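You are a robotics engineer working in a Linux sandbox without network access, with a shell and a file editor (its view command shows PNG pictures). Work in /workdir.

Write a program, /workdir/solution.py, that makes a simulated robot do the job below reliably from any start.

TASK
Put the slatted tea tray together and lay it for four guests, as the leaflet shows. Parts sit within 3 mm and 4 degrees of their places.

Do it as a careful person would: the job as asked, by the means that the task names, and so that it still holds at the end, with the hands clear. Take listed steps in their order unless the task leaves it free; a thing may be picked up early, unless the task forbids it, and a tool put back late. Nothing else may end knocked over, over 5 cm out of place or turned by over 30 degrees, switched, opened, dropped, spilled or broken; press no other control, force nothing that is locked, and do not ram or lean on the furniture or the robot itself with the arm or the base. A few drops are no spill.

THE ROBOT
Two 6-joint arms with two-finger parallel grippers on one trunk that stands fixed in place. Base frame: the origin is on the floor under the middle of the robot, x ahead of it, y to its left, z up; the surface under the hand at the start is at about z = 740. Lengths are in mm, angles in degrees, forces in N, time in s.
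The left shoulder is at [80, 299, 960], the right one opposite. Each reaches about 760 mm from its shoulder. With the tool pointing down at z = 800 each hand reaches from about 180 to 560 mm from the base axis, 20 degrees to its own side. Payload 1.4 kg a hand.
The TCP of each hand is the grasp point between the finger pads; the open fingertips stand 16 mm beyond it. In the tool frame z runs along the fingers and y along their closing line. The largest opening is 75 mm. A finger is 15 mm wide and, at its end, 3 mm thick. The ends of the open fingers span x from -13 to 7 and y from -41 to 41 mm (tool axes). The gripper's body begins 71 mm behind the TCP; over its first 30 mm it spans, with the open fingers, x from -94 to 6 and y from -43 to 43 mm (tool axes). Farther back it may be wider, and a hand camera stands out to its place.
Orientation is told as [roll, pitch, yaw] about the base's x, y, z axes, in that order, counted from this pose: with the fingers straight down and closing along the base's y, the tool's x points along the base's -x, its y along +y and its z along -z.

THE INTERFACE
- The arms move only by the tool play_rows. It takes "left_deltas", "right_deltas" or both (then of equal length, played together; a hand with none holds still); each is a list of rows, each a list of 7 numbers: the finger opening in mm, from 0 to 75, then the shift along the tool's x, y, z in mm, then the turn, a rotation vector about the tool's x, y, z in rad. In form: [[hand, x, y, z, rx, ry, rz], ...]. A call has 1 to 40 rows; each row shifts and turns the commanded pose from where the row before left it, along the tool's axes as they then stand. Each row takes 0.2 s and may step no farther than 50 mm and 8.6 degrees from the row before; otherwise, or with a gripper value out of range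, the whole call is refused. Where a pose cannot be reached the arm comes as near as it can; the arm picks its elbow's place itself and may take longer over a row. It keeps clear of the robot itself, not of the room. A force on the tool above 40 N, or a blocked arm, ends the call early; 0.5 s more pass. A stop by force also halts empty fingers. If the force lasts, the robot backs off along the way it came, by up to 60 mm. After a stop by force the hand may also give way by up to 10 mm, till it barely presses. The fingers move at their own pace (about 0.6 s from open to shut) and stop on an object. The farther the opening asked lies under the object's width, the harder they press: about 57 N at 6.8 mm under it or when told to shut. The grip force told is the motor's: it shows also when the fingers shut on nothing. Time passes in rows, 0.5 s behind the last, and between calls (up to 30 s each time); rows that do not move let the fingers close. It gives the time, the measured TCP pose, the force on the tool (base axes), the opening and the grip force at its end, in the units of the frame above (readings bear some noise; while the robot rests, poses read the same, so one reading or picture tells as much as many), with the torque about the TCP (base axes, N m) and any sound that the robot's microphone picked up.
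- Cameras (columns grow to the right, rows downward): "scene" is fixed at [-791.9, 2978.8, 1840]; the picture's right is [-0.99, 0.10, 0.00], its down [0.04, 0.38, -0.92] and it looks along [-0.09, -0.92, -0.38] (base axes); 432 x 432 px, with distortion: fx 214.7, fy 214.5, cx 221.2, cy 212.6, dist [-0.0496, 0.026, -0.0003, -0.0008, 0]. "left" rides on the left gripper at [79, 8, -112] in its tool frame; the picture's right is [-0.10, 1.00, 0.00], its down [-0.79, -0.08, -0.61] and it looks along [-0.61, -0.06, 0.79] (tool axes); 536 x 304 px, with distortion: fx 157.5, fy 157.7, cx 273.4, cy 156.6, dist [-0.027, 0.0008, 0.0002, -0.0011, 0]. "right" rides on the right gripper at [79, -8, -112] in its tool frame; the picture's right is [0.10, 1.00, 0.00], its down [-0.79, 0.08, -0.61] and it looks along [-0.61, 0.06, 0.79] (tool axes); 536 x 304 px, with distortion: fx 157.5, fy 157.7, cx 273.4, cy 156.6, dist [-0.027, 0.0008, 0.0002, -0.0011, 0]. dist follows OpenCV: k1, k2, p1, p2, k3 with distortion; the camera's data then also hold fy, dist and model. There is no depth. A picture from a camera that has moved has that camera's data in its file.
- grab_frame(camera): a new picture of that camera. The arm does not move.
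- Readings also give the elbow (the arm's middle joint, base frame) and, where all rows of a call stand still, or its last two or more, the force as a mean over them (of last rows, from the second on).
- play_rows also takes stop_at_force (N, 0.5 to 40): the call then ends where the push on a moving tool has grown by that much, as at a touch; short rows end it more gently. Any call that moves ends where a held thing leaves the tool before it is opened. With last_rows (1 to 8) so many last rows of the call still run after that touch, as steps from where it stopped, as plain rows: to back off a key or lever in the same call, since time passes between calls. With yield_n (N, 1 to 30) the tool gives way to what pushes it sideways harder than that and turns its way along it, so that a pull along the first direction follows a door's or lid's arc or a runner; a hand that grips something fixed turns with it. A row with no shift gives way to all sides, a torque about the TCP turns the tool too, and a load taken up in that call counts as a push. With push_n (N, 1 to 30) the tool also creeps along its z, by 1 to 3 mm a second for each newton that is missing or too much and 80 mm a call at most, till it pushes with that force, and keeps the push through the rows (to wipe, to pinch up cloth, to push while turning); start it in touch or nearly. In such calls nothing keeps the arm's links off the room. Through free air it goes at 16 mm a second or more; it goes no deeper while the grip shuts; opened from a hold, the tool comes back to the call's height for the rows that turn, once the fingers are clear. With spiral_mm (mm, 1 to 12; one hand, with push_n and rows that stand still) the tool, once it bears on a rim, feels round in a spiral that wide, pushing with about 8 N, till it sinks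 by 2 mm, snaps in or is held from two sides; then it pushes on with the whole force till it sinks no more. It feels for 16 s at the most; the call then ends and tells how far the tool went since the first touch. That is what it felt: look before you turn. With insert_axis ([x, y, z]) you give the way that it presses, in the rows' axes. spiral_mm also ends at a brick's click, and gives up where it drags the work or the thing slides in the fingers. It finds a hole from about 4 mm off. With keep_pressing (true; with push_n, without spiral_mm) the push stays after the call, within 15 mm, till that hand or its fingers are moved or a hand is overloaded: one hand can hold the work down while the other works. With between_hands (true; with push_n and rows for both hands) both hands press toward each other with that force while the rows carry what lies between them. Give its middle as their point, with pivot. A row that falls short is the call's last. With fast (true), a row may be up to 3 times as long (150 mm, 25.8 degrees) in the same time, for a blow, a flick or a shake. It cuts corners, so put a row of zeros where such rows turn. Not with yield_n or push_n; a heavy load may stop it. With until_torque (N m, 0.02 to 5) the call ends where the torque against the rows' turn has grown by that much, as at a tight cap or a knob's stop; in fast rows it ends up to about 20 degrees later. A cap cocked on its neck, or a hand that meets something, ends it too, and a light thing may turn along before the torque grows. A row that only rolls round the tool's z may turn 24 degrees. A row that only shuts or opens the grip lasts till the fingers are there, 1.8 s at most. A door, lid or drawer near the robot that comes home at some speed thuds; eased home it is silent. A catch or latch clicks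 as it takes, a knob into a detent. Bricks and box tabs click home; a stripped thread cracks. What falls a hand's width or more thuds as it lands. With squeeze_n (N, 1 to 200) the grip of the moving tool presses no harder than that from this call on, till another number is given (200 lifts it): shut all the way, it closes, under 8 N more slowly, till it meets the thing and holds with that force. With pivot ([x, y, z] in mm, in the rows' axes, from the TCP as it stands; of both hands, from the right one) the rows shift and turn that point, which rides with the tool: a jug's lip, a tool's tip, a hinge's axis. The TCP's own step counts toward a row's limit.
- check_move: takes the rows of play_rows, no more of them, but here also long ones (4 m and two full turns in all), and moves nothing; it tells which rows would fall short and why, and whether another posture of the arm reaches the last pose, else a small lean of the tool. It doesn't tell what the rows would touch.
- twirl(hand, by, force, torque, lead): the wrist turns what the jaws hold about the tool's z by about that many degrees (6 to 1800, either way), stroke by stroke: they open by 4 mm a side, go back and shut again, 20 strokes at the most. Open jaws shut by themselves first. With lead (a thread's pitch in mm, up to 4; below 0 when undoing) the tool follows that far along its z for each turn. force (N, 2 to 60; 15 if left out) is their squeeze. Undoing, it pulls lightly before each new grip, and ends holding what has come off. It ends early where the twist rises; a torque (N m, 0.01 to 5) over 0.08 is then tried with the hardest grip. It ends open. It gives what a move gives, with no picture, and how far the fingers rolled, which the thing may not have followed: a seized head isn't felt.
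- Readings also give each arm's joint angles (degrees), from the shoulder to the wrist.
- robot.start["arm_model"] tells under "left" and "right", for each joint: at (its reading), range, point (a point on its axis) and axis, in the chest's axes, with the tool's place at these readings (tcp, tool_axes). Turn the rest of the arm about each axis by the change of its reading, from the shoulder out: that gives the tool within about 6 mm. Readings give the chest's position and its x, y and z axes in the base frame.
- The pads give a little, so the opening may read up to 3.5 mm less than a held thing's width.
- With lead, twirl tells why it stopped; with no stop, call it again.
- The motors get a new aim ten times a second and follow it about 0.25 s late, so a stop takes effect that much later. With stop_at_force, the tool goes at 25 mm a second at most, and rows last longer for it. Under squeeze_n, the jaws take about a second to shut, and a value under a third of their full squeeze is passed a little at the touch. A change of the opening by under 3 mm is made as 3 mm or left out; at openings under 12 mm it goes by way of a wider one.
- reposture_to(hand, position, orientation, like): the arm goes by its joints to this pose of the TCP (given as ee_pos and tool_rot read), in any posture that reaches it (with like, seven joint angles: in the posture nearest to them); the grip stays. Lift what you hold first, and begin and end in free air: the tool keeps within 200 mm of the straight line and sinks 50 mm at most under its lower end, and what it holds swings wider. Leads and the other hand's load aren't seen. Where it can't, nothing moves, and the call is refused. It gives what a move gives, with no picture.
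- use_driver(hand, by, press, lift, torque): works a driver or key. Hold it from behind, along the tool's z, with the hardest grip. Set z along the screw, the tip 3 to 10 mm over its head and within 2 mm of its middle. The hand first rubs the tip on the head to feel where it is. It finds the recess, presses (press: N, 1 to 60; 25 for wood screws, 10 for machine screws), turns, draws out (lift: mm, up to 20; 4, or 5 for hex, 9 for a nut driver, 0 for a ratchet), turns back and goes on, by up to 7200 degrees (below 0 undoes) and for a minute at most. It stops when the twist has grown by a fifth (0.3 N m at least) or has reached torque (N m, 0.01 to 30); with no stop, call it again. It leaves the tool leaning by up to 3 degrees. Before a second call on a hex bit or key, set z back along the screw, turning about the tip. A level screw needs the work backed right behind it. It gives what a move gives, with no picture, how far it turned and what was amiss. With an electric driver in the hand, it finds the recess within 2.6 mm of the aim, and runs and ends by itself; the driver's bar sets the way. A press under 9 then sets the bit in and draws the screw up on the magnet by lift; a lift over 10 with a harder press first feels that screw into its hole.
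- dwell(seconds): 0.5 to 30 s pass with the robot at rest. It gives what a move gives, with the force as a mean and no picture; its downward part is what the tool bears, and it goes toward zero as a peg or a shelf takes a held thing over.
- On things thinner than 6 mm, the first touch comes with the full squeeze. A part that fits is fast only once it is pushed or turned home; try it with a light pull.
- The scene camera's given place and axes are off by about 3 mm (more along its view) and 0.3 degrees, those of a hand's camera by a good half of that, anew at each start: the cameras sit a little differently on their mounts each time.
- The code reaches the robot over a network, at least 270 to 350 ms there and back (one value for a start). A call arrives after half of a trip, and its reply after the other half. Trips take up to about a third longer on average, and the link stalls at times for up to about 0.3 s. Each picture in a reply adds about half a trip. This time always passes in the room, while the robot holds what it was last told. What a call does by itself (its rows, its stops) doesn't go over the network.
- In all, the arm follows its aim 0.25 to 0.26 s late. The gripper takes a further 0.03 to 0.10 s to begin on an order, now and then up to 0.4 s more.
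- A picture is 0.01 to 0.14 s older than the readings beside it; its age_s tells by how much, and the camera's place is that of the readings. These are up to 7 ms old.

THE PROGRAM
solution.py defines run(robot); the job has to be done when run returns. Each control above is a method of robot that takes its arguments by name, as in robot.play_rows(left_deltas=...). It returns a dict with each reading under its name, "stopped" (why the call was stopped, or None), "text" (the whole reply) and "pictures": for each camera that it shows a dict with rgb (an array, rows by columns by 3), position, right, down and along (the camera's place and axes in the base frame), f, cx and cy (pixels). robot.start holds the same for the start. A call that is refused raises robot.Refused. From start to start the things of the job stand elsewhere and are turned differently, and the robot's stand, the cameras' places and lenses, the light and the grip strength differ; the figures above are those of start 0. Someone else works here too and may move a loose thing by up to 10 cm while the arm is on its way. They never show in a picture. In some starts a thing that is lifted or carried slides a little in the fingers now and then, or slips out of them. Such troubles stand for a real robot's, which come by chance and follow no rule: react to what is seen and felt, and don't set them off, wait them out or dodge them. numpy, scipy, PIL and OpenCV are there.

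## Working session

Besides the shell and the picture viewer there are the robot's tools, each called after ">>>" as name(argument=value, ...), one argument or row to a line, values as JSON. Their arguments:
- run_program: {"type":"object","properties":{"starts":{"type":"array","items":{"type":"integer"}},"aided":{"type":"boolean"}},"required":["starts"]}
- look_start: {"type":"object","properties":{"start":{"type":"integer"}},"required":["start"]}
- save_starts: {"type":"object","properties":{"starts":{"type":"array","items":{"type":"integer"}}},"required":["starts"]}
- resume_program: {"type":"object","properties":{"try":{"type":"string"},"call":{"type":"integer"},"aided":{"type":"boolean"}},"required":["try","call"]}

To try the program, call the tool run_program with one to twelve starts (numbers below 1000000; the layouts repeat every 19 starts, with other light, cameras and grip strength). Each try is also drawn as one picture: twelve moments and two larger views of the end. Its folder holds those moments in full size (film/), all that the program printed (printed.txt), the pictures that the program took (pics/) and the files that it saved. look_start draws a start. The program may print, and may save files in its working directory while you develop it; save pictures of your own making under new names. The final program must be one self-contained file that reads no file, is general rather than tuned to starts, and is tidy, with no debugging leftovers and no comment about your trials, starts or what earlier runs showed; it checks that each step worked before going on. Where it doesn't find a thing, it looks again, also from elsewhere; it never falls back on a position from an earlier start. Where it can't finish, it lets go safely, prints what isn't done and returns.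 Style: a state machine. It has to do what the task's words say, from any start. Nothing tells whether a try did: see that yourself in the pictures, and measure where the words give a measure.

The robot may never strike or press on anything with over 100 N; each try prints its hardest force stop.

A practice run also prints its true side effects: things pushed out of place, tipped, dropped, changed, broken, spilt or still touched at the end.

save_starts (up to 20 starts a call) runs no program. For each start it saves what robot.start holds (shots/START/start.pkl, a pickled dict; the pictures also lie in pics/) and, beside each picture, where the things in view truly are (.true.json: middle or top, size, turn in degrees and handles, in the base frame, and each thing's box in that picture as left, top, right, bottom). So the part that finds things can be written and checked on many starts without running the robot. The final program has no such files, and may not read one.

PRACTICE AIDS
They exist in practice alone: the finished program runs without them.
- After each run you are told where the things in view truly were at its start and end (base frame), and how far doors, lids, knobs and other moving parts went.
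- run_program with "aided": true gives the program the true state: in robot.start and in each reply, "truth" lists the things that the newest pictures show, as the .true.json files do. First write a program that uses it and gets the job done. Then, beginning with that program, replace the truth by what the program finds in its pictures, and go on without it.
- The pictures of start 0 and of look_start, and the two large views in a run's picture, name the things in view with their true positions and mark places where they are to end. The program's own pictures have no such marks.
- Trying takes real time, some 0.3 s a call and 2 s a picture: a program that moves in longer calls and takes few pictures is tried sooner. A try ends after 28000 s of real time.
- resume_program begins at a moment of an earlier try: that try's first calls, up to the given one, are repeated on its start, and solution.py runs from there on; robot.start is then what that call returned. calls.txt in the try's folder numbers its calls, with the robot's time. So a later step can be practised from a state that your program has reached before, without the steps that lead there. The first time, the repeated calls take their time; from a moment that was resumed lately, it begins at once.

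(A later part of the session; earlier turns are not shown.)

```bash
cd /workdir && ls src dev && wc -l src/* && cat src/g_job.py
```

```text
dev:
ba.py
base.py
chk.py
col.py
crop.py
crops.py
cut.py
errs.py
ex1.py
ex2.py
ex3.py
ex4.py
exlib.py
fall.py
fall2.py
feas.py
fin.py
flex.py
fr.py
gfit.py
held.py
inh.py
kfit.py
kin.py
lag.py
leaf.py
leaf2.py
lib.py
lock.py
mapv.py
mount.py
moved.py
moves.py
off.py
old_solution.py
ortho.py
pin.py
plan.py
poses.py
ray.py
replay.py
res.py
runlib.py
selfv.py
sh.py
slaterr.py
slips.py
st.py
stack.py
sub.py
sync.py
t1.py
t2.py
t3.py
t4.py
t5.py
t6.py
t7.py
t8.py
t9.py
tomo.py
top.py
tr.sh
vis0.py
yawerr.py

src:
a_geometry.py
b_shapes.py
c_vision.py
d_arm.py
e_world.py
f_planner.py
g_job.py
z_dev.py
zz_drop.txt
   100 src/a_geometry.py
   339 src/b_shapes.py
   242 src/c_vision.py
   236 src/d_arm.py
   545 src/e_world.py
   345 src/f_planner.py
   435 src/g_job.py
    69 src/z_dev.py
    16 src/zz_drop.txt
  2327 total

# --------------------------------------------------------------------------------------------------------------- job

PATIENCE = 450


class Goal:
    """A place that the leaflet gives for a part, in the axes of what it sits on. From `entry` above it the way down is
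    narrow, and `play` is how closely the part has to be lined up there. Once let go it may be `within` of the place.
    A part that sits on a vessel makes up for half of what the vessel misses its own goal by."""

    def __init__(self, name, shape, base, place, entry, play, within=2.3, under=None):
        self.name, self.shape, self.base, self.place, self.under = name, shape, base, place, under
        self.entry, self.play, self.within = entry, play, within
        self.gap = 2.5 if shape is SLAT and base else 4.5
        self.part, self.tries, self.done = None, 0, False

    @property
    def pose(self):
        if self.base is None:
            return self.place
        amends = np.clip((self.under.pose - self.base.pose)[:2, 3] / 2, -0.7, 0.7) if self.under else (0, 0)
        return flat(*amends, 0) @ self.base.pose @ self.place

    def misses(self, part):
        """How far a part is off sideways, in height, in turn and in lean."""
        off = inverse(self.pose) @ part.pose
        return length(off[:2, 3]), off[2, 3], abs(wrap(heading(off), self.shape.period)) if self.shape.period else 0.0, lean(off)

    def is_met_by(self, part, allowance=0.0):
        if part.lost:
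            return False
        aside, above, turned, leaning = self.misses(part)
        within = min(2.7, self.within + 0.3 * self.tries + allowance)
        return aside < within and turned < within + 0.7 and abs(above) < 3 and leaning < 4


def on_table(shape, spot):
    return Goal("table", shape, None, spot, 8, 3.0)


def leaflet_steps(world):
    frame, top = world.frame, FRAME.height
    (teapot,), (pitcher,) = world.of(TEAPOT), world.of(PITCHER)
    vessels = [Goal("pitcher", PITCHER, frame, flat(60, 35, top, 180), 7, 0.8, 1.15),
               Goal("teapot", TEAPOT, frame, flat(-60, 35, top), 7, 0.8, 1.15)]
    return [Goal("drip pan", PAN, frame, flat(0, 0, FRAME.floor), 19, 1.2, 1.6),
            *[Goal(f"slat {i + 1}", SLAT, frame, flat(40 * i - 100, 0, FRAME.ledge_top), 16, 0.7) for i in range(6)],
            *vessels,
            Goal("sieve", SIEVE, pitcher, flat(0, 0, PITCHER.height - SIEVE.plug), 18, 0.9, 1.5, vessels[0]),
            Goal("lid", LID, teapot, flat(0, 0, TEAPOT.height - LID.plug), 13, 0.8, 1.5, vessels[1]),
            *[Goal(f"cup {i + 1}", CUP, frame, flat(62 * i - 93, -47, top), 7, 1.0, 1.3) for i in range(4)]]


class Job:
    """The state machine: each state is a method that returns the next one."""

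    def __init__(self, robot):
        self.robot, self.hands = robot, [Hand(robot, "left"), Hand(robot, "right")]
        self.world = World(self.hands)
        self.goals = leaflet_steps(self.world)
        self.hand, self.parked = self.hands[0], set()
        self.goal = self.stop = self.part = self.grips = self.grip = self.turn = None
        self.banned, self.searches = [], 0

    def run(self):
        state, patience = self.survey, PATIENCE
        while state and patience > -10:
            patience -= 1
            try:
                state = state() if patience else self.give_up
            except Trouble as trouble:
                print(f"{state.__name__}: {trouble}")
                state = self.recover if patience > 0 and state not in (self.give_up, self.finish) else self.give_up
                patience = patience if state == self.recover else min(patience, 0)
        undone = [goal.name for goal in self.goals if not goal.done]
        print("Not done: " + ", ".join(undone) if undone else "The tray is laid.")

    # ---- states

    def survey(self):
        for hand in self.hands:
            hand.anchor(hand.q)
            self.world.look(hand, self.robot.start["pictures"][hand.side])
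        for hand in self.hands:
            self.sweep(hand, 480, (-40, -5, 30, 65))
        for spin in (-70, 70) if not self.world.frame.lost else ():
            self.view(self.world.frame.pose[:3, 3], 270, spin)
        return self.choose

    def choose(self):
        """Take the first step that is not done, or no longer, and the part for it that is easiest to get."""
        for goal in self.goals:
            if goal.done and goal.shape not in (PAN, SLAT) and goal.part.in_view:
                goal.done = goal.is_met_by(goal.part, 1.0)
        goal = next((goal for goal in self.goals if not goal.done), None)
        if goal is None:
            return self.inspect
        if goal is not self.goal:
            self.goal, self.banned, self.searches = goal, [], 0
        taken = [other.part for other in self.goals if other.done]
        parts = [part for part in self.world.of(goal.shape) if part not in taken and not part.lost]
        if goal.base.lost or not parts:
            return self.search
        for other, part in product(self.goals, parts):
            if other.shape is goal.shape and not other.done and other.is_met_by(part):
                self.settle(other, part)
                return self.choose
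        if goal.tries > 7:
            return self.give_up
        target = goal.pose
        plans = {part: Planner(self.world, part).plan(target, self.banned) for part in parts}
        self.part = min(plans, key=lambda part: plans[part].cost - 1000 * part.astray - 40 * (part is self.part))
        plan, load = plans[self.part], self.world.load_on(self.part)
        if load:
            self.part, plan = load, Planner(self.world, load).plan(load.pose, self.banned, direct=False)
        if plan.cost == np.inf:
            print(f"no way to take the {self.part.shape.name} to its place")
            self.part.misses += 1
            return self.search
        if self.part.hits < 2:
            return self.confirm
        _, hand, self.grips, self.grip, spot = plan
        self.stop = None if spot is None else goal if spot is target else on_table(self.part.shape, spot)
        self.use(hand)
        return self.reach

    def confirm(self):
        """Look from a safe height at a part that has been seen only once, before the hand comes down near it."""
        self.part.hits += 1
        self.view(self.part.middle, 250)
        return self.choose

    def search(self):
        """Look for what is missing: from all sides where it was last, as it may have fallen over, then all over the table."""
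        self.searches += 1
        if self.searches > 8:
            return self.give_up
        wanted = [part.shape for part in (self.goal, self.goal.base, self.part) if part]
        lost = [part for part in self.world.parts if part.lost and part.shape in wanted]
        for part, attempt in product(lost, range(2)):
            if part.lost and part.local is not None:
                pictures = self.circle(part, 36 * attempt + 13 * self.searches)
                self.world.locate(part, self.hand, pictures)
        for hand in self.hands:
            if not lost or any(part.lost for part in lost):
                pictures = self.sweep(hand, (620, 260, 430)[self.searches % 3], np.arange(-70, 95, 32) + 5 * self.searches)
                for part in lost:
                    self.world.locate(part, hand, pictures)
        return self.choose

    def reach(self):
        """Bring the open hand over the part and make sure that the part is still there."""
        hand, part, grips = self.hand, self.part, self.grips
        planner, planned = Planner(self.world, part), part.pose
        hand.opening = planner.pick_opening(grips)
        expected = planner.pick_costs(hand, grips, part.resting, hand.opening)[self.grip]
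        self.banned.append((hand, grips, self.grip))
        hand.follow(Planner(self.world).route(hand, raised(self.grasp_pose(), self.entry() + 40)))
        for _ in range(2):
            self.world.check_heading(hand, self.world.look(hand), part)
            if part.in_view or part.lost or part.fallen:
                break
            hand.rise(25)
        else:
            part.misses += 1
        if part.lost or differ(part.shape, planned, part.pose, 15, 12):
            self.banned.pop()
            return self.choose
        costs = Planner(self.world, part).pick_costs(hand, grips, part.resting, hand.opening)
        if costs[self.grip] == np.inf or costs[self.grip] > expected + 30 and len(self.banned) < 3:
            return self.choose
        return self.grasp

    def grasp(self):
        hand, part, grips, world = self.hand, self.part, self.grips, self.world
        if not self.line_up(lambda: raised(self.grasp_pose(), self.entry()), 2.0, 4):
            raise Trouble(f"the {part.shape.name} is not where it was")
        self.line_up(self.grasp_pose, 1.5, 4)
        hand.fingers(0, squeeze_n=grips.squeeze)
        if not self.holds():
            raise Trouble(f"the fingers closed to {hand.width} mm on the {part.shape.name}")
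        self.banned.pop()
        for goal in self.goals:
            goal.done &= goal.part is not part
        world.attach(part, hand)
        part.misses = 0
        world.blur(part, (1, 1.5, 0.7, 1, 1, 1.5))
        give = difference(grips.approach[self.grip], grips.held[self.grip])
        options = [inverse(nudge(give * share)) @ part.local for share in (1, 0.66, 0.33, 0)]
        hand.rise(max(35, self.goal.entry + 15), 40)
        if length(give) > 1:
            part.local = options[0]
            world.find_in_hand(hand, hand.picture(), part, options)
            world.blur(part, LOOSE / 2)
        return self.carry

    def carry(self):
        """Bring the part over its next stop, unless it has come to sit so in the fingers that it cannot go there."""
        hand, part, stop = self.hand, self.part, self.stop
        self.world.look(hand)
        self.check_hold()
        if stop is None or stop.base and (stop.base.lost or lean(part.local @ self.grips.held[self.grip]) > 15):
            return self.put_aside
        planner, held = Planner(self.world, part), part.local
        self.turn = planner.turn_for(hand, stop.pose, self.grips.release)
        if self.turn is None:
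            return self.put_aside
        hand.follow(planner.route(hand, raised(self.place_pose(), stop.entry + (32 if part.shape is PAN else 18))), 110)
        self.world.blur(part, (1, 0.2, 1, 0.3, 1.5, 0.3))
        self.world.look(hand)
        self.check_hold()
        if stop.base and stop.base.lost or differ(part.shape, held, part.local, 12, 10):
            return self.carry
        return self.set_down if stop.base else self.set_aside

    def put_aside(self):
        """Find a spot on the table for a held part that cannot go to its place as it is held."""
        spot = Planner(self.world, self.part).spot_for(self.hand, self.grips.release)
        if spot is None:
            self.lay_down()
            return self.search
        self.stop = on_table(self.part.shape, spot)
        return self.carry

    def set_aside(self):
        """Lower the part onto the table; one that has to be let go leaning tips upright by itself."""
        hand = self.hand
        self.line_up(lambda: raised(self.place_pose(), self.stop.entry), self.stop.play, 3)
        self.check_hold()
        if not hand.held_up:
            hand.shift(raised(self.place_pose(), -3.5), 14, learn=False)
            self.world.look(hand)
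        if lean(self.stop.pose) < 3:
            return self.let_go
        self.world.drop(self.part)
        hand.fingers(self.grips.release)
        hand.shift(raised(hand.pose @ flat(0, 0, -25), 5), 20, learn=False)
        hand.rise(50)
        return self.search

    def set_down(self):
        """Line the part up just over its place and lower it, until it is seen to sit there."""
        hand, part, stop = self.hand, self.part, self.stop
        stop.tries += 1
        if part.shape is PAN:
            self.line_up(lambda: raised(self.place_pose(), FRAME.height - FRAME.floor + 3), 3.0, 3)
        for attempt in range(5):
            steady = self.line_up(lambda: raised(self.place_pose(), stop.entry), stop.play, 6)
            self.check_hold()
            if hand.held_up:
                hand.rise(30, 30)
                break
            if not steady:
                raise Trouble(f"the {part.shape.name} or its place has shifted")
            hand.shift(raised(self.place_pose(), -3.5), 14, learn=False)
            self.world.look(hand)
            if stop.entry > 10 and stop.misses(part)[1] > stop.gap:
                self.feel_in()
            aside, above, turned, _ = stop.misses(part)
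            if above < stop.gap and aside < stop.within + 0.15 * attempt and turned < 1.5 + stop.play:
                return self.let_go
            if attempt == 4 and aside < 4 and above < 12:
                return self.let_go
            hand.rise(stop.entry + 6, 30)
            self.world.look(hand)
        self.banned.append((hand, self.grips, self.grip))
        return self.put_aside

    def let_go(self):
        hand, part, stop = self.hand, self.part, self.stop
        sits = stop.misses(part)[1] < stop.gap and not hand.held_up
        self.world.attach(part, stop.base)
        self.world.blur(part, (0.8, 0.8, 1.5, 1.5, 1.5, 1) if sits else LOOSE)
        if stop.entry < 10 or sits and part.shape is not SLAT:
            self.world.seat(part, stop.place[2, 3] if stop.base else TABLE)
        hand.fingers(self.grips.release)
        hand.rise(self.grips.entry + 8, 30)
        return self.check

    def check(self):
        """Look at the part that was let go from two heights and, if that leaves a doubt, from the sides. That a slat has
        an end up on the rim shows only from the side."""
        hand, part, stop = self.hand, self.part, self.stop
        hand.opening = WIDE_OPEN
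        for height in (10, 35):
            hand.rise(height)
            self.world.check_heading(hand, self.world.look(hand), part)
        if part.shape is SLAT and stop.base:
            self.world.blur(part, (0, 0, 3, 2.5, 0, 0))
            self.view((stop.pose @ flat(-75 * np.sign(stop.place[0, 3]), -40, 0))[:3, 3], 180, hands=[hand])
        for spin in (40, -40):
            if not part.in_view or stop.base and not stop.is_met_by(part):
                self.view(stop.pose[:3, 3], 190, spin)
        return self.choose

    def inspect(self):
        """Look the finished tray over, and go back to whatever has shifted."""
        for x in (-50, 50):
            self.view(apply(self.world.frame.pose, np.array([[x, 0, FRAME.height]]))[0], 220)
        for goal in self.goals:
            goal.done = goal.shape in (PAN, SLAT) or goal.is_met_by(goal.part, 1.0)
        return self.finish if all(goal.done for goal in self.goals) else self.choose

    def finish(self):
        for hand in self.hands:
            self.park(hand)

    def recover(self):
        """After trouble: carry on with a part that is still held, or else open the hand, back off and look again."""
        hand, part = self.hand, self.part
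        carried = part and part.parent is hand
        if carried and self.holds():
            self.world.blur(part, LOOSE / 2)
            hand.back_off(20)
            return self.carry
        if carried:
            self.world.drop(part)
            self.searches = 0
        if hand.opening < WIDE_OPEN:
            hand.fingers(hand.opening or self.grips.opening)
        hand.back_off(np.clip(TABLE + 200 - hand.pose[2, 3], 0, 70))
        hand.opening = WIDE_OPEN
        if carried:
            return self.search
        self.world.look(hand)
        if part and part.local is not None and part.astray and not part.in_view:
            part.misses += 1
        return self.choose

    def give_up(self):
        """Set down what is held, open the hand and move clear."""
        if self.part and self.part.parent is self.hand:
            self.lay_down()
        return self.finish

    # ---- what the states are made of

    def grasp_pose(self):
        return self.part.resting @ self.grips.approach[self.grip]

    def entry(self):
        return self.grips.entry + 22 * (10 < lean(self.part.pose) and isinstance(self.grips, Grips))

    def place_pose(self):
        return self.stop.pose @ self.turn @ inverse(self.part.local)

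    def holds(self):
        return -6 < self.hand.width - self.grips.width < (12 if self.grips.least_cost else 3.5) and self.hand.width > 2

    def check_hold(self):
        if not self.holds():
            raise Trouble(f"the {self.part.shape.name} has left the fingers")

    def settle(self, goal, part):
        goal.part, goal.done, part.covered = part, True, part.shape is PAN
        self.world.attach(part, goal.base)
        self.world.seat(part, goal.place[2, 3])

    def line_up(self, target, play, tries):
        """Move to a pose that the pictures keep correcting; each correction is made on a short way down from above,
        since the joints stick in very small steps. Returns whether the part stayed in its place."""
        hand, first, held_up = self.hand, target(), 0
        for attempt in range(tries):
            if attempt:
                hand.shift(raised(target(), 8), 40, learn=False)
            hand.shift(target(), 25 if attempt else 40)
            self.world.look(hand)
            held_up += hand.held_up
            if held_up > 1 or self.part.lost or length(target()[:3, 3] - first[:3, 3]) > 12:
                return False
            off = target() @ inverse(hand.pose)
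            ends = apply(hand.pose, np.zeros((1, 3))) if self.part.parent is not hand else apply(self.part.pose, sole(self.part.shape))
            if length((apply(off, ends) - ends)[:, :2]).max() < play and abs((apply(off, ends) - ends)[:, 2].mean()) < 2:
                break
        return True

    def feel_in(self):
        """Slide a part that has caught on an edge round its place, bearing lightly on it, so that it drops in."""
        hand, angle = self.hand, np.radians(np.arange(0, 720, 45))
        radius = 3.5 * np.sin(angle / 4) ** 0.5
        way = [flat(r * np.cos(a), r * np.sin(a), -5) @ self.place_pose() for r, a in zip(radius, angle)]
        hand.follow(hand.joints_near(np.array(way + [raised(self.place_pose(), -3)])), 10, learn=False)
        self.world.blur(self.part, (0.7, 0.3, 0.7, 0.5, 2, 0.5))
        self.world.blur(self.stop.base, (1, 1, 0, 0, 0, 0.5))
        self.world.look(hand)

    def lay_down(self):
        """Lower the held part, as it is, onto whatever is under it, and let it go."""
        hand, part = self.hand, self.part
        gap = -Planner(self.world, part).depths(apply(part.pose, part.shape.surface), 0)[0]
        hand.shift(raised(hand.pose, -gap - 1), 25, learn=False)
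        self.world.drop(part)
        hand.fingers(self.grips.release)
        hand.rise(self.grips.entry + 20, 30)

    def use(self, hand):
        """Make room for one arm by parking the other."""
        for other in self.hands:
            if other is not hand:
                self.park(other)
        self.hand = hand
        self.parked.discard(hand)

    def park(self, hand):
        if hand not in self.parked:
            self.hand, hand.opening = hand, WIDE_OPEN
            hand.follow(Planner(self.world).route(hand, flat(205, 510 * hand.sign, 1000, 55 * hand.sign) @ pose(R=DOWN)), 200)
            self.parked.add(hand)

    def view(self, point, height, spin=0.0, hands=None, fallen=None):
        """Look at a point with the nearest hand that can."""
        planner = Planner(self.world)
        for hand in hands or sorted(self.hands, key=lambda hand: length(point - hand.shoulder)):
            tool = planner.viewpoint(hand, point, height, spin)
            if tool is not None:
                self.use(hand)
                hand.opening = WIDE_OPEN
                hand.follow(planner.route(hand, tool), 200)
                return self.world.look(hand, fallen=fallen)

    def circle(self, part, start):
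        """Pictures from all round the place where a lost part is thought to be."""
        middle, fallen = part.middle, None if part is self.world.frame else part.shape
        views = [self.view(middle + turn(2, start + 72 * i) @ (75, 0, 0), 230, 20 * i - 40, fallen=fallen) for i in range(5)]
        return list(filter(None, views))

    def sweep(self, hand, radius, bearings):
        """Pictures along an arc round a shoulder."""
        points = turn(2, hand.sign * np.array(bearings)) @ (radius, 0, TABLE - hand.shoulder[2]) + hand.shoulder
        return list(filter(None, [self.view(point, 330, hands=[hand]) for point in points if self.world.among_kit(point)]))


def run(robot):
    Job(robot).run()
```

```bash
cd /workdir && cat src/f_planner.py
```

```text
# ----------------------------------------------------------------------------------------------------------- planner

FINGERTIP = 16.0
TILTS = (-30, -20, -10, 0, 10, 20, 30, 38, 45, 50, 54, 58, 61)
ALL_ROUND = np.arange(0, 360, 15)
STAGING_COST, TIPS_BACK = 30.0, 27.0
TALLEST = PITCHER.height + SIEVE.height - SIEVE.plug
TRUNK = ((160, 400, 885), (120, 380, 1030))
GUARDED = np.array([(x, y, -71.0) for x in (-94, 6) for y in (-43, 43)] + [(6.5, y, FINGERTIP) for y in (-41, 41)])
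GUARD_FRONT = np.array([177] * 4 + [165] * 2)


class Grips:
    """A family of ways to hold a shape, as tool poses in its axes; those of one kind differ only by its symmetry.

    The pads touch the shape at the height `contact`, `depth` above the fingertips. Lifted by `entry` they are clear of it.
    With a skew (twist, roll, shift) the hand comes in at another pose, and the part gives way as the fingers close.
    """

    def __init__(self, shape, width, opening, contact, depth, squeeze, headings, offsets=(0,), skews=((0, 0, 0),),
                 tilts=TILTS, cost=0.0):
        self.width, self.opening, self.release, self.squeeze = width, opening, width + (2 if shape is SLAT else 9), squeeze
        self.entry, self.least_cost = shape.height - contact + depth + 7, cost
        yaw, tilt, offset, skew = (grid.ravel() for grid in np.meshgrid(headings, tilts, offsets, range(len(skews))))
        twist, roll, shift = np.array(skews, float)[skew].T
        dip = np.maximum(0, depth * np.cos(np.radians(tilt)) + 5.5 * np.abs(np.sin(np.radians(tilt))) - depth)
        spot = flat(0, 0, contact + dip, yaw) @ flat(offset, 0, 0)
        tool = pose(R=turn(1, -tilt) @ DOWN) @ flat(0, 0, depth - FINGERTIP)
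        held, approach = spot @ tool, spot @ flat(0, shift, 0, twist) @ pose(R=turn(0, roll)) @ tool
        closed, wide = (np.vstack([Gripper(sign).cloud(gap) for sign in (-1, 1)]) for gap in (width + 9, opening))
        tips = apply(approach, wide[wide[:, 2] > 10])[..., 2].min(1)
        approach = raised(approach, np.where(roll != 0, 0.3 - tips, 0))

        def clear(T, cloud, lifts):
            points = np.vstack([apply(raised(T, lift), cloud) for lift in lifts])
            return shape.distance(points[points[:, 2] < shape.height + 3]).min(initial=9) > 2

        fits = np.array([clear(a, closed, (0, 12, 24)) and clear(b, wide, (0, 12, 24)) for a, b in zip(held, approach)])
        self.held, self.approach = held[fits], approach[fits]
        self.cost = (cost + 0.35 * np.abs(tilt) + 0.008 * tilt ** 2 + 0.2 * np.abs(offset) + 0.2 * np.maximum(offset, 0)
                     + 0.5 * np.abs(twist) + 0.3 * np.abs(shift))[fits]
        kinds = np.c_[yaw % (shape.period or 1), tilt, offset][fits]
        _, self.samples, self.kind = np.unique(kinds, axis=0, return_index=True, return_inverse=True)

    def best_of_kind(self, costs):
        best = np.full(len(self.samples), np.inf)
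        np.minimum.at(best, self.kind, costs)
        return best[self.kind]


class Pinches:
    """Ways to hold a part that has fallen over: from all round some lines through it, each the y axis of a pose. As the
    tool can lean only so far, the part still leans by `left` when it is set down."""
    least_cost = 50.0

    def __init__(self, shape, width, opening, squeeze, lines):
        self.width, self.opening, self.release, self.squeeze = width, opening, opening, squeeze
        self.entry = 50
        tilt, depth = (grid.ravel() for grid in np.meshgrid(np.arange(0, 360, 9), (4, 9)))
        held = (lines[:, None] @ pose(R=turn(1, tilt)) @ flat(0, 0, depth - FINGERTIP)).reshape(-1, 4, 4)
        cloud = Gripper(1).cloud(width + 12)
        fits = shape.distance(apply(held, cloud[cloud[:, 2] > -80])).min(1) > 2
        self.held = self.approach = held[fits]
        self.left = np.maximum(90 * self.held[:, 2, 1] ** 2, 180 - lean(self.held) - np.where(self.held[:, 2, 0] < 0, 53, 35))
        self.cost = self.least_cost + self.left + 60 * (self.left > TIPS_BACK) + np.tile(9 - depth, len(lines))[fits]


def either_way(*angles):
    return sorted({(base + sign * angle) % 360 for base in (0, 180) for sign in (-1, 1) for angle in angles})


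# The first family of each shape is the one to set it in its place with; the others only fetch it from an awkward spot.
GRIPS = {
    PAN: [Grips(PAN, 6, 30, 17, 8, 45, (0, 180), (-16, 0))],
    SLAT: [Grips(SLAT, 30, 46, 10, 6, 40, (90, 270), (-60, -30, 0, 25, 50)),
           Grips(SLAT, 30, 46, 10, 6, 40, (90, 270), (-45, 0, 45), [(0, r, s * r) for r in (-10, 10) for s in (0, -0.45)],
                 (-20, 0, 20), 25),
           Grips(SLAT, 30, 62, 10, 6, 40, (90, 270), (-62, -30, 0), [(t, 0, 0) for t in (-30, -15, 15, 30)], TILTS[3:11], 20),
           Grips(SLAT, 30, 75, 10, 6, 40, (90, 270), (-50, -25, 0), [(t, 0, 0) for t in (-50, -42, 42, 50)], TILTS[6:12], 60)],
    TEAPOT: [Grips(TEAPOT, 57, 75, 20, 10, 25, either_way(0, 15, 30, 40, 48, 55, 62)),
             Grips(TEAPOT, 42, 58, 52, 7, 30, ALL_ROUND, tilts=TILTS[3:], cost=15),
             Grips(TEAPOT, 7.5, 36, 36, 12, 45, (0, 180), (-46,), [(t, 0, 0) for t in (-20, -10, 0, 10, 20)], TILTS[3:], 20)],
    PITCHER: [Grips(PITCHER, 56, 75, 22, 10, 25, either_way(0, 15, 30, 45, 60)),
              Grips(PITCHER, 50, 70, 54, 8, 30, either_way(0, 15, 30, 45, 60), tilts=TILTS[7:], cost=10)],
    SIEVE: [Grips(SIEVE, 58, 75, 24.5, 8, 15, ALL_ROUND)],
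    LID: [Grips(LID, 12, 34, 23.5, 6, 18, ALL_ROUND)],
    CUP: [Grips(CUP, 47.5, 75, 30.5, 11, 16, ALL_ROUND),
          Grips(CUP, 47.5, 75, 30.5, 7, 16, ALL_ROUND, tilts=TILTS[8:], cost=10)]}
UPWARDS = pose(R=turn(0, np.array([90, -90])))
PINCHES = {
    PAN: [],
    SLAT: [Pinches(SLAT, 12, 34, 40, np.vstack([flat(x, y, 6) @ UPWARDS for x in (-9, 9) for y in (-25, 0, 25)]))],
    TEAPOT: [Pinches(TEAPOT, 57, 75, 25, np.vstack([flat(0, 0, 20, ALL_ROUND), flat(0, 0, 28.5, ALL_ROUND[::3]) @ UPWARDS[0]]))],
    PITCHER: [Pinches(PITCHER, 56, 75, 25, flat(0, 0, 22, ALL_ROUND))],
    SIEVE: [Pinches(SIEVE, 57, 75, 15, flat(0, 0, 21, ALL_ROUND)), Pinches(SIEVE, 36, 56, 15, flat(0, 0, 7, ALL_ROUND))],
    LID: [Pinches(LID, 42, 64, 15, flat(0, 0, 9, ALL_ROUND)), Pinches(LID, 31, 56, 15, flat(0, 0, 3, ALL_ROUND))],
    CUP: [Pinches(CUP, 47, 75, 16, flat(0, 0, 29, ALL_ROUND)), Pinches(CUP, 43, 70, 16, flat(0, 0, 17, ALL_ROUND))]}


def sole(shape):
    """A sparse grid over the shape's footprint."""
    return np.unique(((shape.skin / 8).round() * 8).clip(shape.skin.min(0), shape.skin.max(0)) * (1, 1, 0), axis=0)


def symmetries(shape):
    return flat(0, 0, 0, np.arange(0, 360, shape.period or 10))


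def grown(heights, margin):
    return cv2.dilate(heights, cv2.getStructuringElement(cv2.MORPH_ELLIPSE, (2 * margin // GRID + 1,) * 2))


def trunk_depth(points):
    """How deep the points reach into the room that the robot's trunk may take up."""
    x, y, z = np.moveaxis(points, -1, 0)
    return np.max([np.minimum.reduce([front - x, side - np.abs(y), top - z]) for front, side, top in TRUNK], axis=(0, -1))


def trunk_margin(hand, q):
    """How far the gripper stays out of the zone in which the robot guards its trunk."""
    x, y, z = np.moveaxis(apply(hand.forward(q), GUARDED), -1, 0)
    return np.maximum.reduce([x - GUARD_FRONT, np.abs(y) - 420, z - 897]).min(-1)


class Plan(NamedTuple):
    """How to take a part, and the pose to leave it in: its place, a spot on the table, or none that is known yet."""
    cost: float = np.inf
    hand: Hand = None
    grips: Grips = None
    grip: int = 0
    spot: np.ndarray = None


def cheapest(*plans):
    return min(plans, key=lambda plan: plan.cost)


class Planner:
    """Chooses grips and routes over a height map of the table, from which the part in question is left out.
    While a part is lost, an empty hand keeps over whatever might stand on the table or the tray."""

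    def __init__(self, world, part=None):
        self.world, self.part = world, part
        parts, trunk = relief(other for other in world.known() if part is None or part not in (other, other.parent)), relief(())
        if part is None and not world.frame.lost and any(other.lost for other in world.known() if other.shape is not SLAT):
            parts = np.maximum(parts, TABLE + TALLEST + FRAME.height * (relief([world.frame]) > TABLE))
        for x, y, z in TRUNK:
            rows, columns = cells_under(np.array([(x, -y), (x, y)]), GRID)
            trunk[:rows[0], columns[0]:columns[1]] = z
        leaflet = cv2.resize(world.leaflet(), parts.shape[::-1], interpolation=cv2.INTER_NEAREST) + TABLE
        self.tops = {margin: np.maximum(leaflet, grown(np.maximum(parts, trunk), margin)) for margin in (0, 4, 10, 20)}
        self.tops["passing"] = np.maximum(grown(parts, 20) + 18, leaflet)
        self.tops["tall"] = cv2.dilate(np.maximum(trunk, leaflet), np.ones((31, 31))) + 10

    def depths(self, points, *margins):
        """How deep the points reach under the things on the table, when these are grown by each margin."""
        cells = cells_under(points, GRID)
        return [(self.tops[margin][cells] - points[..., 2]).max(-1) for margin in margins]

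    def reach_costs(self, hand, tools):
        """How near each pose takes the arm to the ends of its joints, or to where the robot guards its trunk."""
        q, margin = hand.joints_for(tools)
        above, upper_margin = hand.joints_for(raised(tools, GRIPS[self.part.shape][0].entry + 15))
        margin = np.minimum.reduce([margin, upper_margin + 1, trunk_margin(hand, q) + 2, trunk_margin(hand, above) + 2])
        stretched = np.maximum(0, 38 - np.minimum(q, above)[..., 2])
        return np.where(margin > 3, 0.6 * np.maximum(0, 25 - margin) + 4 * np.maximum(0, 13 - margin) + 8 * stretched, np.inf)

    def costs(self, hand, tools, opening):
        """What speaks against each tool pose: the arm's limits, and things close to the gripper."""
        costs = self.reach_costs(hand, tools)
        near = np.flatnonzero(costs < np.inf)
        cloud = hand.gripper.cloud(opening)
        tips, body = (apply(tools[near], cloud[which]) for which in (cloud[:, 2] > -12, cloud[:, 2] <= -12))
        if self.part.shape is SLAT and opening < GRIPS[SLAT][0].opening:
            tips[..., 2] += 10 * (tips[..., 2] > TABLE + 25)
        (touch, close, loose), (hit, beside) = self.depths(tips, 0, 4, 10), self.depths(body, 10, 20)
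        costs[near] += np.where((touch > 0) | (hit > -4), np.inf,
                                25 * (close > 0) + 6 * (loose > 0) + 2 * np.maximum(0, hit + 12) + 5 * (beside > -10))
        return costs

    def pick_opening(self, grips):
        in_pocket = self.part.shape is SLAT and TABLE + FRAME.ledge_top - 8 < self.part.pose[2, 3] < TABLE + FRAME.height - 3
        return grips.release + 1 if in_pocket and lean(self.part.pose) < 15 else grips.opening

    def pick_costs(self, hand, grips, at, opening):
        costs = self.costs(hand, at @ grips.approach, opening) + grips.cost
        if isinstance(grips, Pinches):
            costs += 80 * np.abs((at @ grips.held)[:, 2, 1]) + 0.2 * (180 - lean(at @ grips.held))
            near, cloud = costs < np.inf, hand.gripper.cloud(opening - 6)
            coming = inverse(at) @ raised(at @ grips.held[near, None], np.array([8, 16, 28, 40]))
            costs[near] += 50 * (self.part.shape.distance(apply(coming, cloud[cloud[:, 2] > -45])) < 0).any((1, 2))
        elif grips.least_cost:
            swung = apply(at @ grips.approach @ inverse(grips.held), sole(self.part.shape)) * (1, 1, 0) + at[2, 3] * UP
            costs += 40 * (self.depths(swung, 4)[0] > 3)
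        return costs

    def place_costs(self, hand, grips, at):
        """For each grip, the cost of the best way to set the part down at a pose with it."""
        return grips.best_of_kind(self.costs(hand, at @ grips.held, grips.release))

    def picks(self, grips, banned):
        """For each hand, the cost of taking the part with each grip."""
        picks = {hand: self.pick_costs(hand, grips, self.part.resting, self.pick_opening(grips)) for hand in self.world.hands}
        for hand, family, grip in banned:
            picks[hand][grip if family is grips else []] += 60
        return picks

    def plan(self, target, banned=(), direct=True):
        leaning = lean(self.part.pose)
        best = self.plan_upright(target, banned, direct) if leaning < 45 else Plan()
        for grips in PINCHES[self.part.shape] if best.cost == np.inf and leaning > 10 else ():
            best = cheapest(best, *(Plan(costs.min(), hand, grips, costs.argmin()) for hand, costs in self.picks(grips, banned).items()))
        return best

    def plan_upright(self, target, banned, direct):
        families, hands, best = GRIPS[self.part.shape], self.world.hands, Plan()
        main = families[0]
        places = {hand: self.place_costs(hand, main, target) + main.cost + 60 * (lean(main.held) < 149) for hand in hands}
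        onward = min((costs + main.cost).min() for costs in places.values())
        for grips in families:
            if grips.least_cost + STAGING_COST * (grips is not main) > best.cost:
                continue
            picks = self.picks(grips, banned)
            for hand in hands if grips is main and direct else ():
                costs = picks[hand] + places[hand]
                best = cheapest(best, Plan(costs.min(), hand, grips, costs.argmin(), target))
            for hand in hands:
                if picks[hand].min() + STAGING_COST + onward < best.cost:
                    best = cheapest(best, self.staging(hand, grips, picks[hand], places))
        return best

    def free_spots(self):
        """Poses at which the part would stand on bare table, well clear of the others."""
        shape, world = self.part.shape, self.world
        x, y, z = world.cells[::3, ::3][world.work_area()[::3, ::3]].T
        spots = flat(x[:, None], y[:, None], z[:, None], np.arange(0, shape.period or 1, 30)).reshape(-1, 4, 4)
        footprint = apply(spots, sole(shape)[::1 + len(sole(shape)) // 100])
        return spots[(self.depths(footprint, 20)[0] < 1) & world.work_area()[cells_under(footprint, CELL)].all(-1)]

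    def staging(self, hand, grips, picks, places):
        """The best plan that leaves the part on the table, from where some hand can take it on to the target."""
        main, spots, best = GRIPS[self.part.shape][0], self.free_spots(), Plan()
        if not len(spots):
            return best
        rough, onward = np.full((2, len(spots)), np.inf)
        for k in np.argsort(picks)[:6]:
            tools = spots[:, None] @ grips.held[grips.kind == grips.kind[k]][::1 if self.part.shape.period else 3]
            rough = np.minimum(rough, picks[k] + self.reach_costs(hand, tools).min(1))
        for other, costs in places.items():
            costs = costs + main.cost
            for k in np.argsort(costs + 0.01 * np.cos(np.arange(len(costs))))[:6]:
                onward = np.minimum(onward, costs[k] + self.reach_costs(other, spots @ main.held[k]))
        haul = 0.03 * length(spots[:, :2, 3] - self.part.pose[:2, 3])
        rough += onward + haul + STAGING_COST
        for tried, i in enumerate(np.argsort(rough)[:200]):
            if rough[i] >= best.cost or tried > 30 and best.cost < np.inf:
                break
            there = picks + self.place_costs(hand, grips, spots[i])
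            rest = min((self.pick_costs(other, main, spots[i], main.opening) + costs).min() for other, costs in places.items())
            best = cheapest(best, Plan(there.min() + rest + haul[i] + STAGING_COST, hand, grips, there.argmin(), spots[i]))
        return best

    def spot_for(self, hand, opening):
        """A pose on the table for the held part: upright, or so nearly that it tips upright; else lying as it is, but
        where it can be taken better; else as nearly upright as it can be."""
        shape, held, best = self.part.shape, inverse(self.part.local), (np.inf, None)
        spots, fingers = self.free_spots(), apply(held, hand.gripper.cloud(opening))
        if not shape.period == 360:
            spots = (spots[:, None] @ symmetries(shape)[::1 if shape.period else 3]).reshape(-1, 4, 4)
        lefts = np.unique(np.maximum(0, 180 - lean(held) - np.array([61, 53, 45, 35])))
        attitudes, lying = [nudge(np.r_[0, 0, 0, unit(np.cross(held[:3, 2], -UP)) * left]) for left in lefts], pose(R=self.part.pose[:3, :3])
        for attitude in attitudes + [lying]:
            penalty = 100 if attitude is lying else 2 * lean(attitude) + 300 * (lean(attitude) > TIPS_BACK + 3)
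            penalty += 600 * max(0, abs((attitude @ held)[2, 1]) - 0.45)
            if penalty > best[0] or not len(spots):
                continue
            x, y, _ = attitude[:3, :3] @ shape.middle
            lowest = min(apply(attitude, shape.extremes)[:, 2].min(), apply(attitude, fingers)[:, 2].min() - 2)
            poses = spots @ flat(-x, -y, -lowest) @ attitude
            costs = self.costs(hand, poses @ held, opening) + penalty + 0.03 * length(poses[:, :2, 3] - self.part.pose[:2, 3])
            if attitude is lying:
                costs[costs < np.inf] += self.righting_costs(poses[costs < np.inf], lying)
            best = min(best, (costs.min(), poses[costs.argmin()]), key=lambda option: option[0])
        return best[1]

    def righting_costs(self, poses, attitude):
        """The cost of taking a part that lies at each of some poses so that it can be stood up."""
        costs = np.full(len(poses), np.inf)
        for grips, hand in product(PINCHES[self.part.shape], self.world.hands):
            tools = attitude @ grips.held
            own = grips.cost + 80 * np.abs(tools[:, 2, 1]) + np.where((grips.left < TIPS_BACK) & (lean(tools) > 125), 0, np.inf)
            for k in np.argsort(own)[:min(5, (own < np.inf).sum())]:
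                costs = np.minimum(costs, own[k] + self.costs(hand, poses @ grips.held[k], grips.opening))
        return costs

    def turn_for(self, hand, target, opening):
        """The turn of the held part, among those that look alike, with which it is best set down; None if there is none."""
        turns = symmetries(self.part.shape)
        tools = target @ turns @ inverse(self.part.local)
        costs = self.costs(hand, tools, opening) + 0.02 * np.abs(hand.joints_for(tools)[0][:, 5])
        return turns[costs.argmin()] if costs.min() < np.inf else None

    def viewpoint(self, hand, point, height, spin=0.0):
        """The tool pose from which the camera best sees a point from about this height; None if there is none."""
        towards = np.degrees(np.arctan2(*(point - hand.shoulder)[1::-1]))
        tilt, swerve, rise = (grid.ravel() for grid in np.meshgrid(np.arange(-20, 51, 10), (-30, 0, 30), (0, 40, 80)))
        R = turn(2, towards + spin + swerve) @ turn(1, -tilt) @ DOWN
        ray = R @ unit(np.array([-0.3, 0, 1]))
        tools = pose(point + ray * ((height + rise) / ray[:, 2])[:, None] - R @ hand.mount[:3, 3], R)
        clear = self.depths(apply(tools, hand.gripper.cloud(WIDE_OPEN)), 20)[0] < -20
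        costs = np.where(clear & (hand.joints_for(tools)[1] > 15), np.abs(tilt) + np.abs(swerve) + 0.5 * rise, np.inf)
        return tools[costs.argmin()] if costs.min() < np.inf else None

    def route(self, hand, target):
        """Joint readings that lead to a tool pose: up, across as low as is safe for a load that may swing, and down."""
        points = hand.gripper.cloud(hand.opening or hand.width)
        if self.part is not None and self.part.parent is hand:
            load = apply(self.part.local, np.vstack([sole(self.part.shape), self.part.shape.extremes]))
            points = np.vstack([points, load, *apply(pose(R=turn(1, np.array([-15, 15]))), load)])
        end, distance, best = hand.joints_near(target), length(target[:3, 3] - hand.pose[:3, 3]), (np.inf, None)
        share = np.linspace(0, 1, 3 + int(np.abs(end - hand.q).max() / 1.5 + distance / 20))
        direct = hand.pose_at(hand.q + share[:, None] * (end - hand.q))
        allowed = max(-8, trunk_depth(apply(direct[[0, -1]], points)).max() + 2)
        inward = unit((hand.shoulder - direct[:, :3, 3]) * (1, 1, 0)) * np.sin(np.pi * share)[:, None] ** 0.7
        for bow, bearing in ((0, 0), (50, 0), (50, 180), (60, 90), (60, 270), (110, 0), (110, 180), (130, 90), (130, 270)):
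            if 0.5 * bow >= best[0]:
                break
            base, lift = pose(bow * inward @ turn(2, bearing)) @ direct, np.zeros(len(share))
            for _ in range(5):
                way = hand.joints_near(raised(base, lift))
                swept = apply(hand.pose_at(way), points)
                lacking, near = self.depths(swept, "passing", "tall")
                lacking = np.maximum(lacking, 30.0 * ((trunk_margin(hand, way) < 1) | (trunk_depth(swept) > allowed)))
                if lacking.max() < 3:
                    break
                lift = np.maximum(lift, lift + lacking)
                lift = np.minimum(np.maximum.accumulate(lift), np.maximum.accumulate(lift[::-1])[::-1])
            cost = lift.max() + 0.5 * bow + 150 * (near > 0).mean()
            if lacking.max() < 10 and cost < best[0]:
                up, down = (hand.joints_near(raised(base[i], lift[i] * np.linspace(0, 1, 5))) for i in (0, -1))
                best = cost, np.vstack([up[1:], way, down[::-1]])
        if best[1] is None:
            raise Trouble("there is no clear way")
        return best[1]
```

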